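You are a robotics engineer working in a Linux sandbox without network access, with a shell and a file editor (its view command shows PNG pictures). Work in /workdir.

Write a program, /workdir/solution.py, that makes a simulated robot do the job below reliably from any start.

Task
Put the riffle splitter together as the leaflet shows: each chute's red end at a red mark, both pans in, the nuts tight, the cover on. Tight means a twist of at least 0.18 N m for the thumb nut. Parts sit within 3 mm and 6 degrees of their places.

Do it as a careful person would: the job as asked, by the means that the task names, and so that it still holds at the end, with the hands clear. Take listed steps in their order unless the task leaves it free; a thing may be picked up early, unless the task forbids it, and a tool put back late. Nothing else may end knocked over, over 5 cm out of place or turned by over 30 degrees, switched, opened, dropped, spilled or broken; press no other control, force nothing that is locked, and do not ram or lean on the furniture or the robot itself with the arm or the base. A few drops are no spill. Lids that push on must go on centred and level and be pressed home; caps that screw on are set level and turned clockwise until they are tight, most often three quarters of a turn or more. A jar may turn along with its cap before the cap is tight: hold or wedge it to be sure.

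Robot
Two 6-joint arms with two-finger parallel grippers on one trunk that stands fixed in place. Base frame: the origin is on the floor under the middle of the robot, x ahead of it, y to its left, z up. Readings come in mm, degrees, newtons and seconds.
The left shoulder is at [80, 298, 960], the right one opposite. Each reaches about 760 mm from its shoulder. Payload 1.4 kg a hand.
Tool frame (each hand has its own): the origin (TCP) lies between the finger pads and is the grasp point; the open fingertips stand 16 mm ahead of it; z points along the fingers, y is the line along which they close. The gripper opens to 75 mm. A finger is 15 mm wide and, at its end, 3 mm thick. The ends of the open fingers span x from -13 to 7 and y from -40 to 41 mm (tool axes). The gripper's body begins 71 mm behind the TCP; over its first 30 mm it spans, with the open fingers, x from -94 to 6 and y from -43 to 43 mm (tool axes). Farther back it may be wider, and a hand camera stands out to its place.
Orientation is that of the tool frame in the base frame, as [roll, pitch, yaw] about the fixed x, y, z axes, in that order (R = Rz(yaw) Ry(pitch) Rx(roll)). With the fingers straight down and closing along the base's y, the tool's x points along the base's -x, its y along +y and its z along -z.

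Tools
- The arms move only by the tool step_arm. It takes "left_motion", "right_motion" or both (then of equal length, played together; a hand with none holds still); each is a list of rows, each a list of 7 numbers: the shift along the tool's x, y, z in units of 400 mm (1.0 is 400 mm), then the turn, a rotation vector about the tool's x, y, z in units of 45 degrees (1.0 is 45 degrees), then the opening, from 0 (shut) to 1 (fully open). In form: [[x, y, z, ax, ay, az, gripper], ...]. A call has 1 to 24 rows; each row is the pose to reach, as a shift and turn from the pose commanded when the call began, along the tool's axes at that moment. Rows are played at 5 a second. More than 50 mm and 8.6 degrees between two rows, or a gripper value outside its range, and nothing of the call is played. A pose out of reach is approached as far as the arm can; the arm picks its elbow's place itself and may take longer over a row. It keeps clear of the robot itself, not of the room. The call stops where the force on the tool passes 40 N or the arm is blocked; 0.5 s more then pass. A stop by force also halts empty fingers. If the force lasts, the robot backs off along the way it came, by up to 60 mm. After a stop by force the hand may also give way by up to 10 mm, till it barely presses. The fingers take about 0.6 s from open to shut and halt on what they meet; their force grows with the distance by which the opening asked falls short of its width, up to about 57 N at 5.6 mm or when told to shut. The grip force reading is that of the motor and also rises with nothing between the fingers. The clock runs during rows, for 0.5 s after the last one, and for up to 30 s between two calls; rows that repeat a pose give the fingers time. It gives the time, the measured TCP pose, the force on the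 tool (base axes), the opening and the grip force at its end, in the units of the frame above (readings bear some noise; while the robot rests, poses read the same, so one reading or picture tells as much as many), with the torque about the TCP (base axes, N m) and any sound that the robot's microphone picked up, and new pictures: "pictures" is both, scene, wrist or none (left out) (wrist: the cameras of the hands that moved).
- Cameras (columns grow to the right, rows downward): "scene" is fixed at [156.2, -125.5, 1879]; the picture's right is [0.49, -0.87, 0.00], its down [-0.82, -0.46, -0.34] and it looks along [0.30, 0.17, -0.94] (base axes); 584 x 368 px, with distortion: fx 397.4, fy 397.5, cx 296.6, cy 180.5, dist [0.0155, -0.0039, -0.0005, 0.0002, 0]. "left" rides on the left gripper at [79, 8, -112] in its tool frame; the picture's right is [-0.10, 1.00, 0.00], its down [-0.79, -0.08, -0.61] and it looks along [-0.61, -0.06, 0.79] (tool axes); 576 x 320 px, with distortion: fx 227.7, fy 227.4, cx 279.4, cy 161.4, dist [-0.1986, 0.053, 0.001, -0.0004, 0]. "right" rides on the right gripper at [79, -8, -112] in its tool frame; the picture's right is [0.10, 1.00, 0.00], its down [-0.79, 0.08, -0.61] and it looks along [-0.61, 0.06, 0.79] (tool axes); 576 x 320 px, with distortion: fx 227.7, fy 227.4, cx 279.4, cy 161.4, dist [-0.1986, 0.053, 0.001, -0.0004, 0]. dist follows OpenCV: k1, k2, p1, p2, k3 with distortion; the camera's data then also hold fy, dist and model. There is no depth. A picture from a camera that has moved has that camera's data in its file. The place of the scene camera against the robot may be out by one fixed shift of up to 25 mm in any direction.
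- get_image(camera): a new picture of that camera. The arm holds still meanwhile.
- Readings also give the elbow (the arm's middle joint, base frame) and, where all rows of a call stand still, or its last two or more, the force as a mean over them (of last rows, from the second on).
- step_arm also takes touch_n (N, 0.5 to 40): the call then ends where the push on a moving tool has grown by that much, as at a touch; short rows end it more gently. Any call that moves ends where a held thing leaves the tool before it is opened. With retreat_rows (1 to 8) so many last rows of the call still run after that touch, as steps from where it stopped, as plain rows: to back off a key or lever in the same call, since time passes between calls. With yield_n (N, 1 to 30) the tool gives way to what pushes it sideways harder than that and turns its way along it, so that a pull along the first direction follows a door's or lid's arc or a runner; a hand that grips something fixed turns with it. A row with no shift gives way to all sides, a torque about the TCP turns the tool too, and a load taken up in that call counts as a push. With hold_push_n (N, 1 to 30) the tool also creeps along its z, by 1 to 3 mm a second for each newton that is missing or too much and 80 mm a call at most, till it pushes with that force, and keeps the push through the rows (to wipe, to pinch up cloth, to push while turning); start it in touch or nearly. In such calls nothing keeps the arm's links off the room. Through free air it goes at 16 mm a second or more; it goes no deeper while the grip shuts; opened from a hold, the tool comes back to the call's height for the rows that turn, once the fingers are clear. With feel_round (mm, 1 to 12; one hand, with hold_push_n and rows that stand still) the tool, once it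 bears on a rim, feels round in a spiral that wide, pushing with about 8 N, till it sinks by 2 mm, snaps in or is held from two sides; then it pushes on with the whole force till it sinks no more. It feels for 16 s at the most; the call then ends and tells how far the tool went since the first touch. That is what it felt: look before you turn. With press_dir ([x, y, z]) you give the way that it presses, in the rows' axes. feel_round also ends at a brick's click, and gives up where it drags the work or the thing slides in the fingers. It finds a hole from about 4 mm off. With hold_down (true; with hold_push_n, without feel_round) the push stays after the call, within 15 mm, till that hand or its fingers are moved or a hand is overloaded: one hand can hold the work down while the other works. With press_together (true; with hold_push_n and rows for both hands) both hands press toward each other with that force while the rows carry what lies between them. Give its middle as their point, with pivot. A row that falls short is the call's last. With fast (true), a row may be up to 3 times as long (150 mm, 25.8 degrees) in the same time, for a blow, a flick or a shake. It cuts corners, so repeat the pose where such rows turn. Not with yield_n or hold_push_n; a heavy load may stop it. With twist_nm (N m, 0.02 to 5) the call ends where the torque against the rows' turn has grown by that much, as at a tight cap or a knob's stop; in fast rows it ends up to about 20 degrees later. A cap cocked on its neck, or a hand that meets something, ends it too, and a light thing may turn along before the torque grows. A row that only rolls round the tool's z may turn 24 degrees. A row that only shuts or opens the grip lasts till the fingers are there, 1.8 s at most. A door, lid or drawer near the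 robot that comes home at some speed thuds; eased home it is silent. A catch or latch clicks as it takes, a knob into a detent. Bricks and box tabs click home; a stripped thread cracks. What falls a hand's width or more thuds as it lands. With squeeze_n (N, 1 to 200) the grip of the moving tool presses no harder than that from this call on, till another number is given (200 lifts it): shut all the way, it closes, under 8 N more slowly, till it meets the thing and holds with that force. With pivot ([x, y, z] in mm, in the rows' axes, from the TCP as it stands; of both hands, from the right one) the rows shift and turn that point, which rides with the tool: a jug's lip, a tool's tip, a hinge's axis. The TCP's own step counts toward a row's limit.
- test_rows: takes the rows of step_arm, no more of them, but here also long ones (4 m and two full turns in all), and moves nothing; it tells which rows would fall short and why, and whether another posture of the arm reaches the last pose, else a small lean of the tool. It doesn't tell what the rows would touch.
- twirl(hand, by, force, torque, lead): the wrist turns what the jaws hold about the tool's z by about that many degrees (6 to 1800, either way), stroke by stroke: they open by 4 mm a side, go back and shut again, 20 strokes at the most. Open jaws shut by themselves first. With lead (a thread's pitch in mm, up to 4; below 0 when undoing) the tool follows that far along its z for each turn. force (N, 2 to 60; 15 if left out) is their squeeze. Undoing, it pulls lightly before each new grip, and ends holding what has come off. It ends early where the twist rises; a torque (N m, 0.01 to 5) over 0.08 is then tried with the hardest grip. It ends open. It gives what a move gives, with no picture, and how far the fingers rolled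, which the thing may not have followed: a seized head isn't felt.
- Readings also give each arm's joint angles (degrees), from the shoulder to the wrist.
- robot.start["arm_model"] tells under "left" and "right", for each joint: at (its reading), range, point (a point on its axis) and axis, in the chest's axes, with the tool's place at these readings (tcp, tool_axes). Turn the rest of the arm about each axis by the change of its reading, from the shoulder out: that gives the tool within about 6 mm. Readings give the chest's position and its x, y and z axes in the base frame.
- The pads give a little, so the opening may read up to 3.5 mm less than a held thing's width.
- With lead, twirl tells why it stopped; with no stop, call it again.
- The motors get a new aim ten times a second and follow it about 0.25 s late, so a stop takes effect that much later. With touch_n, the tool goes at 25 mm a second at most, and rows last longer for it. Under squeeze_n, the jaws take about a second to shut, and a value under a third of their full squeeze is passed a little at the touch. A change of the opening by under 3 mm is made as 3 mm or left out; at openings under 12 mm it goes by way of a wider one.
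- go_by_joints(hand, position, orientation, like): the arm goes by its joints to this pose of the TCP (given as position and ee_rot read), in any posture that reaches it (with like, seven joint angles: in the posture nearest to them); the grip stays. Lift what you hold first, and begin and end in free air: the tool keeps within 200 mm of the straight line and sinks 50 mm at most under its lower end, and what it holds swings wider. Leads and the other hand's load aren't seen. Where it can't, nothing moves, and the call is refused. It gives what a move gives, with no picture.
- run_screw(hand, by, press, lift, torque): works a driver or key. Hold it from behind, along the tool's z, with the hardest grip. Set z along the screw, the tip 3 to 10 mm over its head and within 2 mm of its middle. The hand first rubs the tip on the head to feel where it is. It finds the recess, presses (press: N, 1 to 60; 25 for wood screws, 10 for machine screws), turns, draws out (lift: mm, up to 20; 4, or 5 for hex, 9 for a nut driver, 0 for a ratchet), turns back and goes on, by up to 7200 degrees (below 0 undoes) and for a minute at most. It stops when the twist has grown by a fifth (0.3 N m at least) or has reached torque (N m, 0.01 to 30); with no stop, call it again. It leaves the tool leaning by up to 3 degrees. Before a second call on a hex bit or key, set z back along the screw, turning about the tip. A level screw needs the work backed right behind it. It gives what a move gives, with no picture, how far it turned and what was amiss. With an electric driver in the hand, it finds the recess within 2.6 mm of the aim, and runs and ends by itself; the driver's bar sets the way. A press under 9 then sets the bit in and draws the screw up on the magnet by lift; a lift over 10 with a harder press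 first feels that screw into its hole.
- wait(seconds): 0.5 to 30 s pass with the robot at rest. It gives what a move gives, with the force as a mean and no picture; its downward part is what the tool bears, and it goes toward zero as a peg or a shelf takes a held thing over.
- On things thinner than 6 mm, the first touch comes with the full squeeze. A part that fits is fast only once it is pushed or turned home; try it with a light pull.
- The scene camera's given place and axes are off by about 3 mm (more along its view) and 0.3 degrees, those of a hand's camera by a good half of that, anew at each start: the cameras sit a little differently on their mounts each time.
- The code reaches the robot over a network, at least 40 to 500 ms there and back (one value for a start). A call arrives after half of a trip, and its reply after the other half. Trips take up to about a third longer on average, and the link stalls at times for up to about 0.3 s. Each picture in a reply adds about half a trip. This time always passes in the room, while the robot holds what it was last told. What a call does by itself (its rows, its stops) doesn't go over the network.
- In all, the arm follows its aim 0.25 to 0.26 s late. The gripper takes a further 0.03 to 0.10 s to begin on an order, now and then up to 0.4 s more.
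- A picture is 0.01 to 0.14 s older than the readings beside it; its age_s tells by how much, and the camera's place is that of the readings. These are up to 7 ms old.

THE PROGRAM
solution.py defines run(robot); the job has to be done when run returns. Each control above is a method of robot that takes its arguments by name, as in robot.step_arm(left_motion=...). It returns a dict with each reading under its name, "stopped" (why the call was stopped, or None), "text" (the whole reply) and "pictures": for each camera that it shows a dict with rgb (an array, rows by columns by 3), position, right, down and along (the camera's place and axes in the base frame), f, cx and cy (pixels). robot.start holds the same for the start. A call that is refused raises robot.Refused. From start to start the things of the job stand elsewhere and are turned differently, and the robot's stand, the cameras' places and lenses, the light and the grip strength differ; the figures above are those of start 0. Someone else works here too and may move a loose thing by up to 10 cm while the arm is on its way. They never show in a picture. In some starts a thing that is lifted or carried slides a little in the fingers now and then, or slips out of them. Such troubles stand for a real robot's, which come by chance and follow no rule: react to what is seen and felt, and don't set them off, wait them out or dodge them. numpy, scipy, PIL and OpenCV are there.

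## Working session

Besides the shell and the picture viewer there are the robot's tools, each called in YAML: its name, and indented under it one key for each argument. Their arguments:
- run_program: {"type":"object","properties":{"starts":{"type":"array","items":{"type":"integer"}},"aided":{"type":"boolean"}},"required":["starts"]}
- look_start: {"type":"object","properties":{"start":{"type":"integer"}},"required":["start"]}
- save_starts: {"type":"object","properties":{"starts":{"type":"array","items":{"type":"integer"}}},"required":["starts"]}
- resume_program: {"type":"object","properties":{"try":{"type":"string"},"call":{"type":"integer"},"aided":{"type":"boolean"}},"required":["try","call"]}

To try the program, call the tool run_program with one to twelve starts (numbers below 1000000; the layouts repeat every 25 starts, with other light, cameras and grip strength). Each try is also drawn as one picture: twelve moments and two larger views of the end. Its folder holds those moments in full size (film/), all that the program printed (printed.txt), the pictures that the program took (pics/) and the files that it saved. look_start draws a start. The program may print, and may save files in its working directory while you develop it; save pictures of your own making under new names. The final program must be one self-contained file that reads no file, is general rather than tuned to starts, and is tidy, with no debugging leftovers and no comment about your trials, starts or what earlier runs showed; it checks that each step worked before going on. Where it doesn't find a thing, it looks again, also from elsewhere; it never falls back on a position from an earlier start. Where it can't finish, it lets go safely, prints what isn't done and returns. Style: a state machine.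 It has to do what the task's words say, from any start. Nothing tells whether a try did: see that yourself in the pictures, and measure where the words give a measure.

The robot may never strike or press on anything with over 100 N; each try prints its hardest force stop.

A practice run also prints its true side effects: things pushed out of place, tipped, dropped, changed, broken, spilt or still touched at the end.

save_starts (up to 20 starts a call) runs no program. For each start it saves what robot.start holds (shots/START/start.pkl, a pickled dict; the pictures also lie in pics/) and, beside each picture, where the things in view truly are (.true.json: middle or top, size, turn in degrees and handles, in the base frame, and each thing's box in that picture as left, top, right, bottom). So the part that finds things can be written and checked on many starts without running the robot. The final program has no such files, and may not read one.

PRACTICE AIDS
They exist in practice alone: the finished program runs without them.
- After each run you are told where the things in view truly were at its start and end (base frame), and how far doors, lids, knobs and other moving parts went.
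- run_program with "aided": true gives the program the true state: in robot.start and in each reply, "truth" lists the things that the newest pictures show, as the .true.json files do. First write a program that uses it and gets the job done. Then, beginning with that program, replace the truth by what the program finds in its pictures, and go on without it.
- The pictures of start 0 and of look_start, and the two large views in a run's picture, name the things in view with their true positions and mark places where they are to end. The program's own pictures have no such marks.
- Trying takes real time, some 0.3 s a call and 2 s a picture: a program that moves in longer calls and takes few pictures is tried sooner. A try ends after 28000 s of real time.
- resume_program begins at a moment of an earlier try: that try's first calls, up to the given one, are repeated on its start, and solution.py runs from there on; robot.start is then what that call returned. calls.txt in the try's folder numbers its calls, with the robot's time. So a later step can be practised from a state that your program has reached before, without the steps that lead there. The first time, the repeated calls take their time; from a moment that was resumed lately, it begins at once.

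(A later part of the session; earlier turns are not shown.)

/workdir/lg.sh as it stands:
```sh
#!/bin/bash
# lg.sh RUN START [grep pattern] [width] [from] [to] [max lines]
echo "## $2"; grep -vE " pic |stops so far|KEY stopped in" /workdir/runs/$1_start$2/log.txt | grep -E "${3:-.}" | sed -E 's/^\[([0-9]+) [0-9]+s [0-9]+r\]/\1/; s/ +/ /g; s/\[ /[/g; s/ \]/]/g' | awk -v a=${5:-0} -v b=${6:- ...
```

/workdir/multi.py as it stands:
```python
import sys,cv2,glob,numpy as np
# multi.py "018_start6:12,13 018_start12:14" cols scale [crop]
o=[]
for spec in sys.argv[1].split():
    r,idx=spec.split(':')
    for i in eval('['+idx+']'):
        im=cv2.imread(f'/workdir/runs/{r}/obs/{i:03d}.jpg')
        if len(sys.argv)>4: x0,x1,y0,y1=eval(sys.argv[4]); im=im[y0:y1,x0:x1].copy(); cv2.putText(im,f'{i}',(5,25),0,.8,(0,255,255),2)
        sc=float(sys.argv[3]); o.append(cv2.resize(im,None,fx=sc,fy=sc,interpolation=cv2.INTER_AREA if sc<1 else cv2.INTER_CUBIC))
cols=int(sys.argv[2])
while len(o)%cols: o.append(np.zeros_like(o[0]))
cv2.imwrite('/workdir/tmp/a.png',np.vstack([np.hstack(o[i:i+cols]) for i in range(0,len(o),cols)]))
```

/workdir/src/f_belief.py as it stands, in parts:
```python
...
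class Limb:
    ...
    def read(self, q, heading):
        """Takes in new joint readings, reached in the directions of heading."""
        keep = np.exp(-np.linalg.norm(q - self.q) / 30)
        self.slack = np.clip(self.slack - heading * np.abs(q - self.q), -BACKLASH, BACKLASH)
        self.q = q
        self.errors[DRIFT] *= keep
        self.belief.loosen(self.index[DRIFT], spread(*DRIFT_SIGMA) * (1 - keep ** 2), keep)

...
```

```bash
cd /workdir; for s in 200 201 202 203 205 206 207 208; do ./lg.sh 023 $s "MOVE|TROUBLE|LOST|found|missing|openness|GONE|take |CRASH" 120 17 230 22; done
```

```text
## 200
21 take [-0.5 -0. -0.9 0.2 -0.1 -0.2] width 13.2 64 0.62
24 LOST chute [397.46 353.12 59.85]
29 found chute [342. 443. 8.] 80 90
29 missing []
29 MOVE chute [342. 443. 8.] left to [404. 452.] cost 10.1 lean 90 along 0.0
30 openness None
30 TROUBLE the chute has been moved
31 MOVE chute [364. 414. 8.] left to [379. 51.] cost 10.0 lean 55 along 0.0
33 found pan [543. 299. 0.] -3 0
33 found chute [471. 370. -0.] 6 0
33 found chute [456. 463. 0.] -157 0
33 GONE
33 GONE
33 GONE
33 GONE
33 GONE
33 openness None
38 take [-1.9 -0.9 -2. 1.1 -1.4 -0.1] width 49.0 50 0.7
45 GONE
45 GONE
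45 TROUBLE the chute is not where it was
48 found pan [557. 299. 0.] -2 0
## 201
20 take [1.9 0.1 0.1 -0.3 0. 0.1] width 13.0 69 0.46
23 LOST chute [399.72 179.88 57.61]
26 GONE
27 found chute [444. 157. 7.] -94 89
41 found chute [390. 120. 7.] 10 89
41 missing []
41 MOVE chute [444. 157. 6.] right to [637. -401.] cost 10.9 lean 0 along 0.0
42 GONE
42 openness None
47 take [-1.1 -0.5 0.6 0.9 -0.8 -0.4] width 51.4 55 0.24
55 openness None
55 MOVE chute [639. -400. 7.] right to [598. -241.] cost 8.6 lean -45 along 0.0
57 openness None
60 take [-2.4 2.1 0. -0.5 -0.4 0.2] width 49.4 42 0.79
67 openness 0.42
67 MOVE chute [627. -249. 25.] right to [481. -246.] cost 7.5 lean -60 along 0.0
69 openness 0.64
72 take [0.3 0.5 -0.4 -1.2 -1.2 0.1] width 13.2 65 0.43
80 openness 0.74
80 MOVE chute [481. -247. 26.] right to chute 2 cost 1.8 lean 55 along 0.0
82 openness 0.23
85 take [-1.8 0.5 0.1 -0.4 -0.2 0.3] width 13.2 42 0.79
## 202
22 take [0.3 -0.7 -1.6 0.2 0.4 -0.2] width 13.3 65 0.57
26 LOST chute [486.19 140.38 65.23]
29 found chute [455. 148. 0.] 175 0
29 missing []
29 MOVE chute [455. 148. 0.] left to [480. 143.] cost 1.5 lean 10 along 0.0
30 openness 0.59
30 TROUBLE the chute has been moved
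30 MOVE chute [480. 146. 25.] left to [504. 134.] cost 5.0 lean -90 along 0.0
31 openness 0.46
35 take [-0. -0.3 -0.6 -0.1 0.1 -0.2] width 13.3 66 0.62
41 openness 0.46
41 MOVE chute [503. 137. 26.] left to [341. 106.] cost 10.7 lean -45 along 0.0
42 openness 0.54
45 take [1.3 1. -0.1 0. -0.1 -0.4] width 13.3 10 0.1
53 openness 2.34
53 MOVE chute [343. 105. 0.] left to chute 1 cost 0.6 lean 20 along 0.0
58 take [-0.5 -1.3 -0.2 0.8 0.4 0.1] width 13.3 70 0.6
59 TROUBLE the left arm stopped: stopped in row 7 (left hand): the held thing left the tool; the commanded pose is now t
60 LOST chute [343.53 104.42 35.06]
62 found chute [347. 120. 0.] -105 0
62 found chute [391. 140. -0.] 5 0
62 missing []
## 203
17 found chute [488. 169. 0.] -161 0
22 take [-0.7 -0.8 -0.4 0.2 -0.3 -0.] width 13.3 61 0.7
26 LOST chute [407.58 143.34 65.16]
29 found chute [387. 137. 26.] 10 90
29 missing []
29 MOVE chute [387. 137. 26.] left to [386. 103.] cost 5.3 lean -45 along 0.0
30 GONE
30 openness 0.67
33 take [1.6 1.4 -0.7 0. 0.4 0.] width 13.4 25 0.68
40 openness 2.51
40 MOVE chute [385. 103. 0.] left to chute 1 cost 0.7 lean 30 along 0.0
45 take [0. -1. 0.4 0.9 0.1 0.1] width 13.3 71 0.56
## 205
21 take [-0.6 -1. 0.2 0.3 -0.3 -0.1] width 13.2 68 0.78
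24 LOST chute [410.26 320.44 59.1]
28 found chute [498. 371. 0.] -11 0
28 found chute [368. 442. 7.] 100 90
28 found chute [415. 386. 7.] 81 90
28 GONE
28 GONE
28 missing []
28 MOVE chute [498. 371. 0.] left to chute 1 cost 0.3 lean 20 along 0.0
29 openness 3.82
33 take [1.4 -2.1 -0.3 -0.2 -1.6 -0.1] width 13.2 64 0.66
## 206
17 found pan [560. 241. 0.] 0 0
17 found chute [390. 221. 0.] 156 0
17 found chute [480. 308. -0.] -168 0
17 found chute [440. 395. 0.] -160 0
17 found chute [376. 178. -0.] 179 0
17 found chute [510. 393. -0.] 21 0
18 found pan [687. 263. 0.] 38 0
19 found chute [480. 205. 0.] 11 0
19 found chute [406. 277. 0.] 26 0
19 found chute [531. 117. -0.] 3 0
19 found chute [475. 240. 0.] 0 0
25 take [0.6 -0.8 -0.9 0.1 -0. -0.1] width 13.2 67 0.52
29 LOST chute [371.34 229.86 67.65]
32 found chute [494. 251. 7.] -170 90
32 found chute [379. 279. 26.] -170 90
32 GONE
32 missing []
32 MOVE chute [379. 279. 26.] left to [374. 221.] cost 4.4 lean 90 along 0.0
33 found chute [430. 204. -0.] -32 0
33 GONE
33 openness 2.95
33 TROUBLE the chute has been moved
## 207
17 found chute [489. 138. 0.] 159 0
21 take [2.2 0.9 -0.3 -0.2 0.4 0.1] width 13.3 69 0.7
25 LOST chute [507.35 319.83 64.66]
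28 found chute [468. 287. 0.] -143 0
28 missing []
28 MOVE chute [468. 287. 0.] left to [374. 95.] cost 3.7 lean 0 along 0.0
29 GONE
29 openness 0.34
29 TROUBLE the chute has been moved
33 found chute [392. 247. 0.] -165 0
33 found chute [552. 393. 0.] -51 0
33 GONE
33 missing []
33 MOVE chute [552. 393. 0.] left to chute 1 cost 0.7 lean 30 along 0.0
34 openness 2.01
38 take [0. 1.5 -0.9 -1.8 -1.2 0.5] width 13.3 63 0.68
## 208
21 take [-0.4 -1. 0.8 0.3 -0.2 -0.2] width 13.2 59 0.61
24 LOST chute [345.61 262.01 60.78]
28 found chute [333. 394. 7.] 95 90
28 found chute [371. 306. 25.] -170 90
28 GONE
28 GONE
43 found chute [315. -111. 26.] 93 90
43 missing []
43 MOVE chute [315. -111. 26.] right to chute 1 cost 3.3 lean 55 along 0.0
44 openness None
48 take [-0.4 -0.5 1.3 0.4 -0.3 -0.1] width 0.0 43 0.6
49 TROUBLE the fingers missed the chute
50 MOVE chute [315. -111. 26.] right to chute 3 cost 4.2 lean 55 along 0.0
51 openness None
55 take [-0.2 0.1 1.8 -0.1 0.1 -0.2] width 0.0 42 0.62
56 TROUBLE the fingers missed the chute
57 MOVE chute [314. -111. 26.] right to chute 5 cost 6.2 lean 55 along 0.0
58 openness None
62 take [-0. -0.8 0.1 0.4 -1. 0.] width 0.0 43 0.6
63 TROUBLE the fingers missed the chute
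64 MOVE chute [314. -113. 26.] right to chute 7 cost 6.6 lean 55 along 0.0
65 openness None
```

```bash
cd /workdir; python - <<'E'
import re
for s,a,b in ((200,25,46),(206,30,34),(207,26,33),(208,26,44)):
    print('##',s); L=open(f'runs/023_start{s}/log.txt').read().splitlines(); out=[]
    for i,l in enumerate(L):
        n=int(l[1:].split()[0]); t=re.sub(r'\s+',' ',l.split('] ',1)[1])
        if not a<=n<=b: continue
        if t.startswith('try'):
            m=t.split(']')[1].split()
            if float(m[1])<.42: continue
        elif t.startswith('pic'):
            t=' '.join(t.split()[:3])+' meanmatch %.2f'%(sum(float(x.split('/')[1]) for x in t.split()[3:])/max(1,len(t.split()[3:])))
        elif not re.match(r' ?(TOP|doubt|GONE|found)',t): continue
        out.append(f'{n} {t[:125]}')
    print('\n'.join(out[:34]))
E
```

```text
## 200
27 pic 16 look_at meanmatch 0.67
27 try chute [342. 441. 7.] 34 0.68 0.4 [2.94] 90
27 try chute [559. 201. 26.] 10 0.7 0.41 [0.84] 90
27 try chute [509. 205. 26.] 10 0.7 0.41 [0.84] 90
27 try chute [546. 201. 26.] 9 0.67 0.44 [0.87] 90
27 try chute [497. 205. 26.] 9 0.67 0.44 [0.85] 90
27 try chute [390. 171. 26.] 17 0.53 0.47 [0.65] 90
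27 try chute [356. 414. 7.] 36 0.53 0.51 [2.89] 90
27 try chute [344. 448. 7.] 36 0.53 0.51 [2.88] 90
27 try chute [365. 400. 26.] 33 0.45 0.52 [2.58] 90
27 try chute [342. 426. 7.] 33 0.58 0.53 [2.23] 90
28 pic 17 look_at meanmatch 0.75
28 try chute [380. 409. 26.] 27 0.56 0.5 [2.13] 90
28 try chute [388. 459. 26.] 27 0.56 0.5 [2.13] 90
28 try chute [367. 419. 26.] 22 0.59 0.53 [2.79] 90
28 try chute [376. 468. 26.] 22 0.59 0.53 [2.79] 90
28 try chute [363. 411. 7.] 16 1.0 0.54 [3.03] 90
28 try chute [372. 460. 7.] 16 1.0 0.54 [3.03] 90
28 try chute [343. 440. 7.] 16 1.0 0.55 [3.03] 90
28 try chute [392. 431. 7.] 14 1.0 0.55 [3.03] 90
28 try chute [396. 140. 26.] 11 0.55 0.56 [0.58] 90
28 try chute [391. 190. 26.] 11 0.55 0.56 [0.58] 90
28 try chute [375. 426. 26.] 18 0.44 0.56 [3.03] 90
28 try chute [325. 430. 26.] 20 0.45 0.56 [3.03] 90
29 pic 18 look_at meanmatch 0.72
29 try chute [342. 442. 7.] 30 0.7 0.4 [2.92] 90
29 try chute [406. 228. 26.] 15 0.87 0.45 [0.89] 90
29 try chute [356. 232. 26.] 16 0.88 0.45 [0.92] 90
29 try chute [406. 228. 26.] 15 0.87 0.45 [0.9] 90
29 try chute [588. 237. 26.] 7 0.43 0.49 [0.62] 90
29 try chute [638. 242. 26.] 7 0.43 0.49 [0.61] 90
29 found chute [342. 443. 8.] 80 90
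29 doubt chute [461.86 461.3 ] 12 0.5 0.88
30 pic 19 confirm meanmatch 0.68
## 206
32 pic 16 look_at meanmatch 0.56
32 try chute [466. 271. 7.] 7 0.43 0.4 [2.02] 90
32 try chute [350. 196. 26.] 20 0.45 0.42 [1.74] 90
32 try chute [495. 251. 7.] 10 0.7 0.42 [2.11 2. ] 90
32 try chute [338. 192. 26.] 28 0.43 0.44 [1.11] 90
32 try chute [380. 276. 26.] 37 0.57 0.49 [1.41 2.15] 90
32 found chute [494. 251. 7.] -170 90
32 found chute [379. 279. 26.] -170 90
32 doubt chute [405.52 276.68] 40 0.2 1.0
32 GONE
33 pic 17 confirm meanmatch 0.53
33  TOP [490. 276. 7.] red [-26. 18. -0.] 90 [ 0. -0.3 0. 0. ] | true ([483.0, 298.0, 765.0], 101.0, 0)
33  TOP [403. 283. 26.] red [22. 4. 22.] 90 [ 1. -0.3 -0.3 0. ] | true ([410.0, 269.0, 765.0], -65.0, 0)
33 try chute [432. 202. 0.] 44 0.43 0.4 [2.95 1.88] 0
33 found chute [430. 204. -0.] -32 0
33 doubt chute [494.17 251.19] 7 0.0 0.87
33 GONE
34 pic 18 confirm meanmatch 0.60
34  TOP [430. 204. 25.] red [ 19. -12. 22.] 0 [ 1. 0. -0.3 -0.3] | true ([432.0, 195.0, 766.0], 60.0, 90)
34 try chute [374. 178. 0.] 61 0.56 0.4 [0.97 2.1 ] 0
34 doubt chute [375.66 177.52] 61 0.56 0.99
## 207
28 pic 16 look_at meanmatch 0.71
28 found chute [468. 287. 0.] -143 0
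29 pic 17 confirm meanmatch 0.62
29  TOP [467. 287. 25.] red [-18. -13. 22.] 0 [ 1. 0. 0. -0.3] | true ([465.0, 290.0, 766.0], -52.0, 90)
29 doubt chute [553.58 393.93] 7 0.57 0.0
29 GONE
30 pic 18 look_at meanmatch 0.78
30  TOP [467. 287. 25.] red [-18. -13. 22.] 90 [ 2. 1. 0. -0.6] | true ([465.0, 290.0, 766.0], -52.0, 90)
30 try chute [ 641. -250. 26.] 16 0.44 0.4 [0.75] 90
31 pic 19 look_at meanmatch 0.99
31  TOP [467. 287. 25.] red [-18. -13. 22.] 90 [ 2. 1. 0. -0.6] | true ([465.0, 290.0, 766.0], -52.0, 90)
31 try chute [724. 296. 26.] 6 0.5 0.44 [1.16] 90
31 try chute [724. 346. 26.] 6 0.5 0.44 [1.16] 90
32 pic 20 look_at meanmatch 0.74
32  TOP [467. 287. 25.] red [-18. -13. 22.] 90 [ 2. 1. 0. -0.6] | true ([465.0, 290.0, 766.0], -52.0, 90)
33 pic 21 look_at meanmatch 0.66
33  TOP [467. 288. 25.] red [-18. -13. 22.] 90 [ 2. 1. 0. -0.6] | true ([465.0, 290.0, 766.0], -52.0, 90)
33 try chute [391. 247. 0.] 40 0.55 0.4 [2.45 2.06] 0
33 try chute [551. 390. 0.] 33 0.67 0.4 [1.34 2.08] 0
33 found chute [392. 247. 0.] -165 0
33 found chute [552. 393. 0.] -51 0
33 doubt chute [384.62 243.93] 40 0.35 0.63
33 GONE
## 208
28 pic 16 look_at meanmatch 0.47
28 try chute [335. 396. 7.] 32 0.81 0.4 [3.] 90
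28 try chute [357. 296. 26.] 36 0.47 0.4 [2.27] 90
28 try chute [369. 299. 26.] 36 0.5 0.4 [2.35] 90
28 try chute [394. 162. 26.] 32 0.44 0.42 [0.86] 90
28 try chute [371. 309. 26.] 36 0.44 0.43 [2.43] 90
28 try chute [371. 309. 26.] 41 0.49 0.43 [2.46 2.07] 90
28 try chute [359. 220. 26.] 10 0.6 0.48 [0.73] 90
28 found chute [333. 394. 7.] 95 90
28 found chute [371. 306. 25.] -170 90
28 doubt chute [361.74 361.79] 42 0.0 0.5
28 GONE
28 doubt chute [394.5 309.17] 42 0.19 1.0
28 GONE
29 pic 17 look_at meanmatch 0.66
29  TOP [358. 396. 8.] red [20. 24. 0.] 90 [ 0. -0.3 -0.3 -0.3] | true ([365.0, 389.0, 747.0], -24.0, 90)
29  TOP [395. 311. 26.] red [21. 5. 22.] 90 [ 1. -0.3 -0.3 0. ] | true ([398.0, 301.0, 765.0], -73.0, 0)
29 try chute [390. 240. 0.] 33 0.58 0.4 [1. 2.1] 0
29 try chute [372. 240. 26.] 25 0.44 0.43 [0.87] 90
29 doubt chute [392.49 238.18] 33 0.61 0.99
30 pic 18 look_at meanmatch 0.77
30  TOP [357. 396. 8.] red [20. 24. -0.] 90 [ 0. -0.3 -0.3 -0.3] | true ([365.0, 389.0, 747.0], -24.0, 90)
30  TOP [395. 311. 25.] red [21. 5. 22.] 90 [ 2. -0.6 -0.6 0. ] | true ([398.0, 301.0, 765.0], -73.0, 0)
31 pic 19 look_at meanmatch 0.84
31  TOP [357. 396. 8.] red [20. 24. -0.] 90 [ 0. -0.6 -0.6 -0.6] | true ([365.0, 389.0, 747.0], -24.0, 90)
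31  TOP [395. 311. 25.] red [21. 5. 22.] 90 [ 2. -0.9 -0.9 0. ] | true ([398.0, 301.0, 765.0], -73.0, 0)
31 try chute [769. 201. 26.] 5 0.6 0.51 [1.64] 90
31 try chute [769. 201. 26.] 5 0.6 0.51 [1.64] 90
31 try chute [746. 198. 26.] 7 0.43 0.53 [1.3] 90
32 pic 20 look_at meanmatch 0.95
32  TOP [357. 396. 8.] red [20. 24. -0.] 90 [ 0. -0.6 -0.6 -0.6] | true ([365.0, 389.0, 747.0], -24.0, 90)
32  TOP [395. 311. 25.] red [21. 5. 22.] 90 [ 2. -0.9 -0.9 0. ] | true ([398.0, 301.0, 765.0], -73.0, 0)
33 pic 21 look_at meanmatch 0.68
33  TOP [357. 396. 8.] red [20. 24. -0.] 90 [ 0. -0.6 -0.6 -0.6] | true ([365.0, 389.0, 747.0], -24.0, 90)
```

```bash
cd /workdir; ./lg.sh 023 208 "MOVE|TROUBLE|LOST|found|missing|openness|GONE|take |seat|TOP.*true \(\[(3[4-9]|[4-7])" 150 66 230 70 | grep -v "395. 311" | awk 'NR<=48'; ./lg.sh 023 200 "pic|TOP|doubt|held|down" 190 30 46 26
```

```text
## 208
67 TOP [357. 396. 8.] red [20. 24. -0.] 90 [0. -0.6 -1.2 -0.9] | true ([365.0, 389.0, 747.0], -24.0, 90)
67 TOP [394. 311. 25.] red [21. 5. 22.] 90 [6. -1.8 -1.2 0.] | true ([398.0, 301.0, 765.0], -73.0, 0)
67 TOP [314. -89. 26.] red [-1. 22. -22.] 90 [0. 0. -1.5 -1.5] | true ([405.0, 190.0, 765.0], 94.0, 0)
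69 take [-0.1 0.3 2.3 0.1 -0.3 -0.] width 0.0 41 0.63
70 TROUBLE the fingers missed the chute
70 LOST chute [314.02 -113.52 25.97]
72 TOP [357. 396. 8.] red [20. 24. -0.] 90 [0. -0.6 -1.2 -0.9] | true ([365.0, 389.0, 747.0], -24.0, 90)
72 TOP [394. 311. 25.] red [21. 5. 22.] 90 [6. -1.8 -1.2 0.] | true ([398.0, 301.0, 765.0], -73.0, 0)
73 TOP [357. 396. 8.] red [20. 24. -0.] 90 [0. -0.6 -1.5 -1.2] | true ([365.0, 389.0, 747.0], -24.0, 90)
73 TOP [394. 311. 25.] red [21. 5. 22.] 90 [6. -2.1 -1.5 0.] | true ([398.0, 301.0, 765.0], -73.0, 0)
74 TOP [357. 396. 8.] red [20. 24. -0.] 91 [0. -0.6 -1.5 -1.2] | true ([365.0, 389.0, 747.0], -24.0, 90)
74 TOP [394. 311. 25.] red [21. 5. 22.] 90 [6. -2.1 -1.5 0.] | true ([398.0, 301.0, 765.0], -73.0, 0)
76 TOP [357. 396. 8.] red [20. 24. -0.] 91 [0. -0.6 -1.8 -1.2] | true ([365.0, 389.0, 747.0], -24.0, 90)
76 TOP [394. 311. 25.] red [21. 5. 22.] 90 [6. -2.1 -1.5 0.] | true ([398.0, 301.0, 765.0], -73.0, 0)
77 TOP [357. 396. 8.] red [20. 24. -0.] 91 [0. -0.6 -1.8 -1.2] | true ([365.0, 389.0, 747.0], -24.0, 90)
77 TOP [394. 311. 25.] red [21. 5. 22.] 90 [6. -2.1 -1.5 0.] | true ([398.0, 301.0, 765.0], -73.0, 0)
78 TOP [356. 396. 8.] red [20. 24. -0.] 91 [0. -0.6 -1.8 -1.2] | true ([365.0, 389.0, 747.0], -24.0, 90)
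78 TOP [394. 311. 25.] red [21. 5. 22.] 90 [6. -2.1 -1.5 0.] | true ([398.0, 301.0, 765.0], -73.0, 0)
79 TOP [356. 396. 8.] red [20. 24. -0.] 91 [0. -0.6 -1.8 -1.2] | true ([365.0, 389.0, 747.0], -24.0, 90)
79 TOP [394. 311. 25.] red [21. 5. 22.] 90 [6. -2.1 -1.5 0.] | true ([398.0, 301.0, 765.0], -73.0, 0)
80 TOP [356. 396. 8.] red [20. 24. -0.] 91 [0. -0.6 -1.8 -1.2] | true ([365.0, 389.0, 747.0], -24.0, 90)
80 TOP [393. 311. 25.] red [21. 5. 22.] 90 [7. -2.4 -1.5 0.] | true ([398.0, 301.0, 765.0], -73.0, 0)
81 TOP [356. 396. 8.] red [20. 24. -0.] 91 [0. -0.6 -1.8 -1.2] | true ([365.0, 389.0, 747.0], -24.0, 90)
81 TOP [393. 311. 25.] red [21. 5. 22.] 90 [7. -2.4 -1.5 0.] | true ([398.0, 301.0, 765.0], -73.0, 0)
82 TOP [356. 396. 8.] red [20. 24. -0.] 91 [0. -0.6 -1.8 -1.2] | true ([365.0, 389.0, 747.0], -24.0, 90)
82 TOP [393. 311. 25.] red [21. 5. 22.] 90 [7. -2.4 -1.5 0.] | true ([398.0, 301.0, 765.0], -73.0, 0)
83 TOP [356. 396. 8.] red [20. 24. -0.] 91 [0. -0.6 -1.8 -1.2] | true ([365.0, 389.0, 747.0], -24.0, 90)
83 TOP [393. 311. 25.] red [21. 5. 22.] 90 [8. -2.7 -1.5 0.] | true ([398.0, 301.0, 765.0], -73.0, 0)
84 TOP [356. 396. 8.] red [20. 24. -0.] 91 [0. -0.6 -1.8 -1.2] | true ([365.0, 389.0, 747.0], -24.0, 90)
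84 TOP [393. 311. 25.] red [21. 5. 22.] 90 [8. -2.7 -1.5 0.] | true ([398.0, 301.0, 765.0], -73.0, 0)
86 TOP [356. 396. 8.] red [20. 24. -0.] 91 [0. -0.6 -2.1 -1.5] | true ([365.0, 389.0, 747.0], -24.0, 90)
86 TOP [393. 311. 25.] red [21. 5. 22.] 90 [9. -3. -1.8 0.] | true ([398.0, 301.0, 765.0], -73.0, 0)
87 TOP [356. 396. 8.] red [20. 24. -0.] 91 [0. -0.6 -2.1 -1.5] | true ([365.0, 389.0, 747.0], -24.0, 90)
87 TOP [393. 311. 25.] red [21. 5. 22.] 90 [10. -3. -1.8 0.] | true ([398.0, 301.0, 765.0], -73.0, 0)
88 TOP [356. 396. 8.] red [20. 24. -0.] 91 [0. -0.6 -2.1 -1.5] | true ([365.0, 389.0, 747.0], -24.0, 90)
88 TOP [393. 311. 25.] red [21. 5. 22.] 90 [10. -3. -1.8 0.] | true ([398.0, 301.0, 765.0], -73.0, 0)
89 TOP [356. 396. 8.] red [20. 24. -0.] 91 [0. -0.6 -2.4 -1.5] | true ([365.0, 389.0, 747.0], -24.0, 90)
89 TOP [393. 311. 25.] red [21. 5. 22.] 90 [10. -3.3 -1.8 0.] | true ([398.0, 301.0, 765.0], -73.0, 0)
90 TOP [356. 396. 8.] red [20. 24. -0.] 91 [0. -0.6 -2.4 -1.5] | true ([365.0, 389.0, 747.0], -24.0, 90)
90 TOP [393. 311. 25.] red [21. 5. 22.] 90 [10. -3.3 -1.8 0.] | true ([398.0, 301.0, 765.0], -73.0, 0)
91 TOP [356. 396. 8.] red [20. 24. -0.] 91 [0. -0.6 -2.4 -1.5] | true ([365.0, 389.0, 747.0], -24.0, 90)
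91 TOP [393. 311. 25.] red [21. 5. 22.] 90 [10. -3.3 -1.8 0.] | true ([398.0, 301.0, 765.0], -73.0, 0)
92 TOP [356. 396. 8.] red [20. 24. -0.] 91 [0. -0.6 -2.4 -1.5] | true ([365.0, 389.0, 747.0], -24.0, 90)
92 TOP [393. 311. 25.] red [21. 5. 22.] 90 [10. -3.3 -1.8 0.] | true ([398.0, 301.0, 765.0], -73.0, 0)
93 TOP [356. 396. 8.] red [20. 24. -0.] 91 [0. -0.6 -2.4 -1.5] | true ([365.0, 389.0, 747.0], -24.0, 90)
93 TOP [393. 311. 25.] red [21. 5. 22.] 90 [10. -3.3 -1.8 0.] | true ([398.0, 301.0, 765.0], -73.0, 0)
94 TOP [356. 396. 8.] red [20. 24. -0.] 91 [0. -0.6 -2.4 -1.5] | true ([365.0, 389.0, 747.0], -24.0, 90)
## 200
30 TOP [368. 439. 8.] red [25. 18. -0.] 91 [0. 0. -0.3 -0.3] | true ([360.0, 444.0, 747.0], 85.0, 90)
33 TOP [365. 438. 8.] red [-18. 26. 0.] 90 [1. -0.6 -0.3 0.] | true ([360.0, 444.0, 747.0], 85.0, 90)
33 doubt chute [461.76 318.46] 32 0.25 0.5
33 doubt chute [418.81 411.26] 60 0.3 0.5
33 doubt chute [484.33 370.99] 45 0.31 0.5
33 doubt pan [558.11 301.6] 27 0.52 1.0
33 doubt chute [461.58 461.55] 40 0.12 1.0
36 TOP [362. 438. 8.] red [-18. 26. 0.] 90 [1. -0.6 -0.3 0.] | true ([360.0, 444.0, 747.0], 113.0, 90)
36 TOP [472. 370. 25.] red [22. 2. 22.] 0 [1. 0. -0.3 -0.3] | true ([475.0, 378.0, 765.0], -83.0, 0)
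36 TOP [456. 463. 25.] red [-20. -9. 22.] 0 [1. 0. 0. -0.3] | true ([457.0, 470.0, 765.0], 115.0, 0)
39 TOP [356. 435. 42.] red [-17. 26. 1.] 91 [1. -0.6 -0.3 0.] | true ([358.0, 440.0, 780.0], 29.0, 89)
39 TOP [472. 370. 25.] red [22. 2. 22.] 0 [1. 0. -0.3 -0.3] | true ([475.0, 378.0, 765.0], -83.0, 0)
39 TOP [456. 463. 25.] red [-20. -9. 22.] 0 [1. 0. 0. -0.3] | true ([457.0, 470.0, 765.0], 115.0, 0)
39 held [0.1 -0.8 2.7 -1.5 -0.1 -0.] 42 0.88
41 TOP [378. 64. 49.] red [4. 21. 22.] 2 [1. -0.6 -0.3 0.] | true ([379.0, 76.0, 791.0], 170.0, 88)
41 TOP [471. 370. 25.] red [22. 2. 22.] 0 [1. 0. -0.3 -0.3] | true ([475.0, 378.0, 765.0], -83.0, 0)
41 TOP [455. 462. 25.] red [-20. -9. 22.] 0 [1. 0. 0. -0.3] | true ([457.0, 470.0, 765.0], 115.0, 0)
41 held [0. -0.6 0.2 -1.3 -0.1 -0.1] 31 0.58
43 down [-1.9 2.9 0.2 0.3 0.5 -0.8]
45 TOP [383. 52. 25.] red [3. 22. 22.] 0 [1. -0.6 -0.3 0.] | true ([383.0, 64.0, 766.0], 170.0, 90)
45 TOP [471. 370. 25.] red [22. 2. 22.] 0 [1. 0. -0.3 -0.3] | true ([475.0, 378.0, 765.0], -83.0, 0)
45 TOP [455. 462. 25.] red [-20. -9. 22.] 0 [1. 0. 0. -0.3] | true ([457.0, 470.0, 765.0], 115.0, 0)
45 doubt chute [486.6 224.53] 0 0.0 0.11
45 doubt chute [367.84 152.76] 44 0.59 0.78
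45 doubt chute [382.84 51.8] 60 0.57 0.5
46 TOP [471. 370. 25.] red [22. 2. 22.] 0 [1. 0. -0.3 -0.3] | true ([475.0, 378.0, 765.0], -83.0, 0)
```

```bash
cd /workdir; ./lg.sh 023 208 "MOVE|TROUBLE|LOST|found|missing|openness|GONE|seat" 110 94 230 20;  ./lg.sh 023 208 "TOP" 130 140 230 3; N=$(grep -E "^\[(30|33|36|45) " runs/023_start200/log.txt | grep " pic " | awk '{print $5}' | tr '\n' ',' | sed 's/,$//'); python multi.py "023_start200:$N" 2 0.6
```

```text
## 208
94 missing ['chute']
94 MOVE chute [331. 394. 8.] left to [395. 405.] cost 8.4 lean 0 along 0.0
96 openness None
106 openness None
106 MOVE chute [395. 403. 7.] left to [398. 401.] cost 8.2 lean -45 along 0.0
108 openness None
119 found pan [562. 337. 0.] -1 0
119 openness 0.56
119 MOVE chute [379. 385. 25.] left to [375. 376.] cost 4.5 lean 90 along 0.0
121 found chute [457. 372. -0.] 13 0
121 GONE
121 openness 0.42
132 openness 1.14
132 MOVE chute [371. 401. 1.] left to chute 1 cost 0.6 lean 20 along 0.0
152 seat chute 1 [0.1 0.3 0.4 -0.1 0.3 0.1] 33 0.52 0.5
152 seat chute 1 [0.1 0.3 0.4 -0.1 0.3 0.1] 33 0.52 0.5
## 208
146 TOP [391. 311. 25.] red [21. 6. 22.] 90 [14. -4.2 -2.4 0.] | true ([398.0, 301.0, 765.0], -73.0, 0)
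152 TOP [391. 311. 25.] red [21. 6. 22.] 90 [14. -4.2 -2.4 0.] | true ([398.0, 301.0, 765.0], -73.0, 0)
```

View /workdir/tmp/a.png

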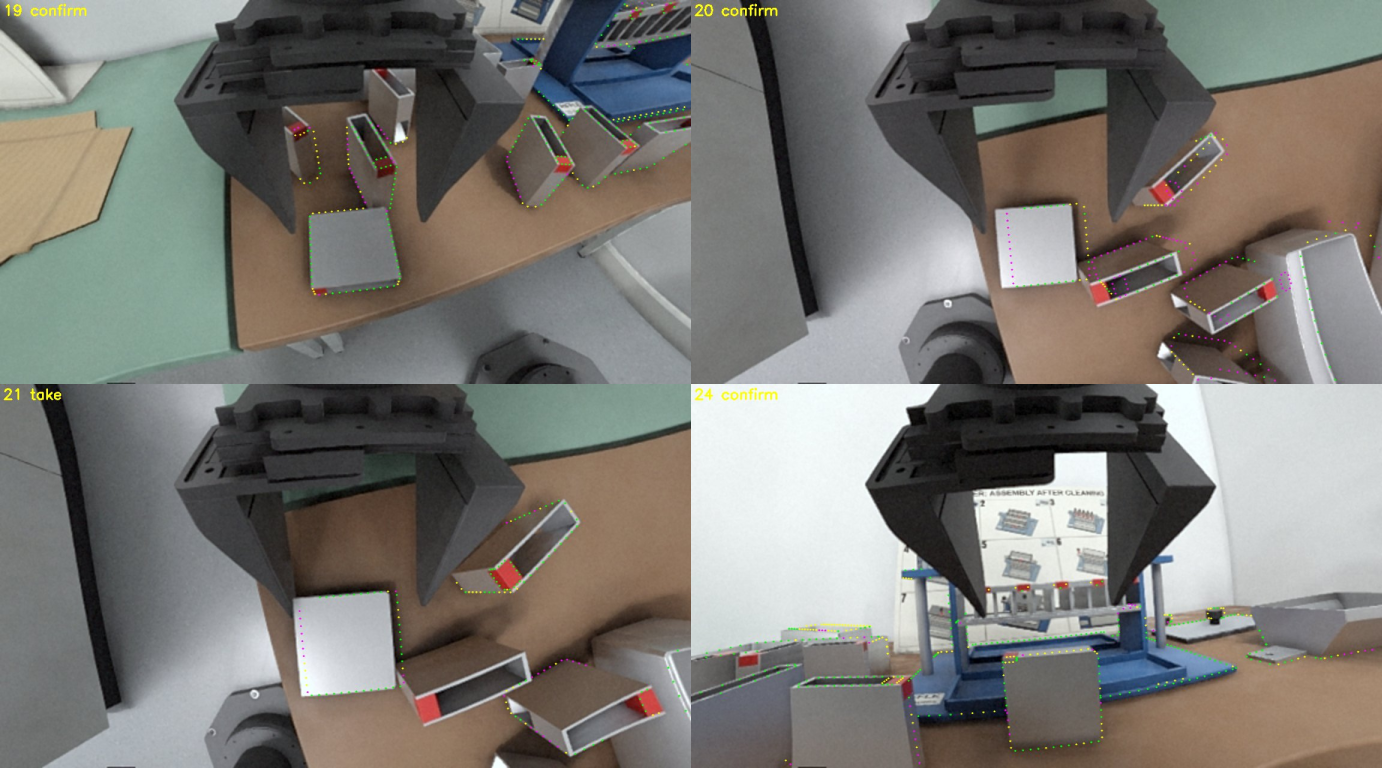

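```bash
cd /workdir; python - <<'E'
import glob,re,numpy as np
rows=[]
for f in sorted(glob.glob('runs/02[13]_*/log.txt')):
    for l in open(f):
        if ' pic ' in l:
            t=l.split('] ',1)[1].split(); v=[tuple(map(float,x[3:].split('/'))) for x in t[3:]]
            if v:
                v=np.array(v); n=v[:,0].sum(); rows.append((v[:,0]@v[:,1]/n,n,f.split('/')[1],l[1:].split()[0],t[2]))
m=np.array([r[0] for r in rows]); print(len(m),np.percentile(m,(0.5,1,2,5,10,25,50)).round(2))
for r in sorted(rows)[:30]: print('%.2f %d %s %s %s'%r,end=' | ')
E
```

```text
3038 [0.44 0.48 0.53 0.59 0.64 0.7  0.77]
0.00 27 021_start110 546 confirm | 0.14 28 021_start110 538 confirm | 0.14 429 021_start101 219 look_at | 0.22 134 021_start106 716 take | 0.28 220 021_start106 721 confirm | 0.29 35 021_start123 270 look_at_load | 0.30 215 021_start108 118 confirm | 0.32 246 023_start200 33 confirm | 0.36 44 021_start107 568 confirm | 0.38 167 021_start102 46 take | 0.40 204 021_start101 941 do_check | 0.40 457 021_start101 433 look_at | 0.41 29 021_start110 541 take | 0.41 348 021_start101 29 confirm | 0.42 93 021_start101 220 look_at | 0.43 131 021_start124 141 push_pan | 0.44 215 021_start101 939 look_at_load | 0.44 223 021_start106 737 look_at_load | 0.45 376 021_start100 236 confirm | 0.45 202 021_start114 64 confirm | 0.45 189 021_start114 47 look_at_load | 0.46 130 021_start124 140 push_pan | 0.46 127 021_start124 143 push_pan | 0.46 130 021_start124 142 push_pan | 0.46 149 021_start107 148 take | 0.46 102 021_start124 152 push_pan | 0.47 182 021_start106 714 confirm | 0.47 140 021_start114 52 push_pan | 0.48 109 021_start102 141 take | 0.48 130 021_start101 78 push_pan | 
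```

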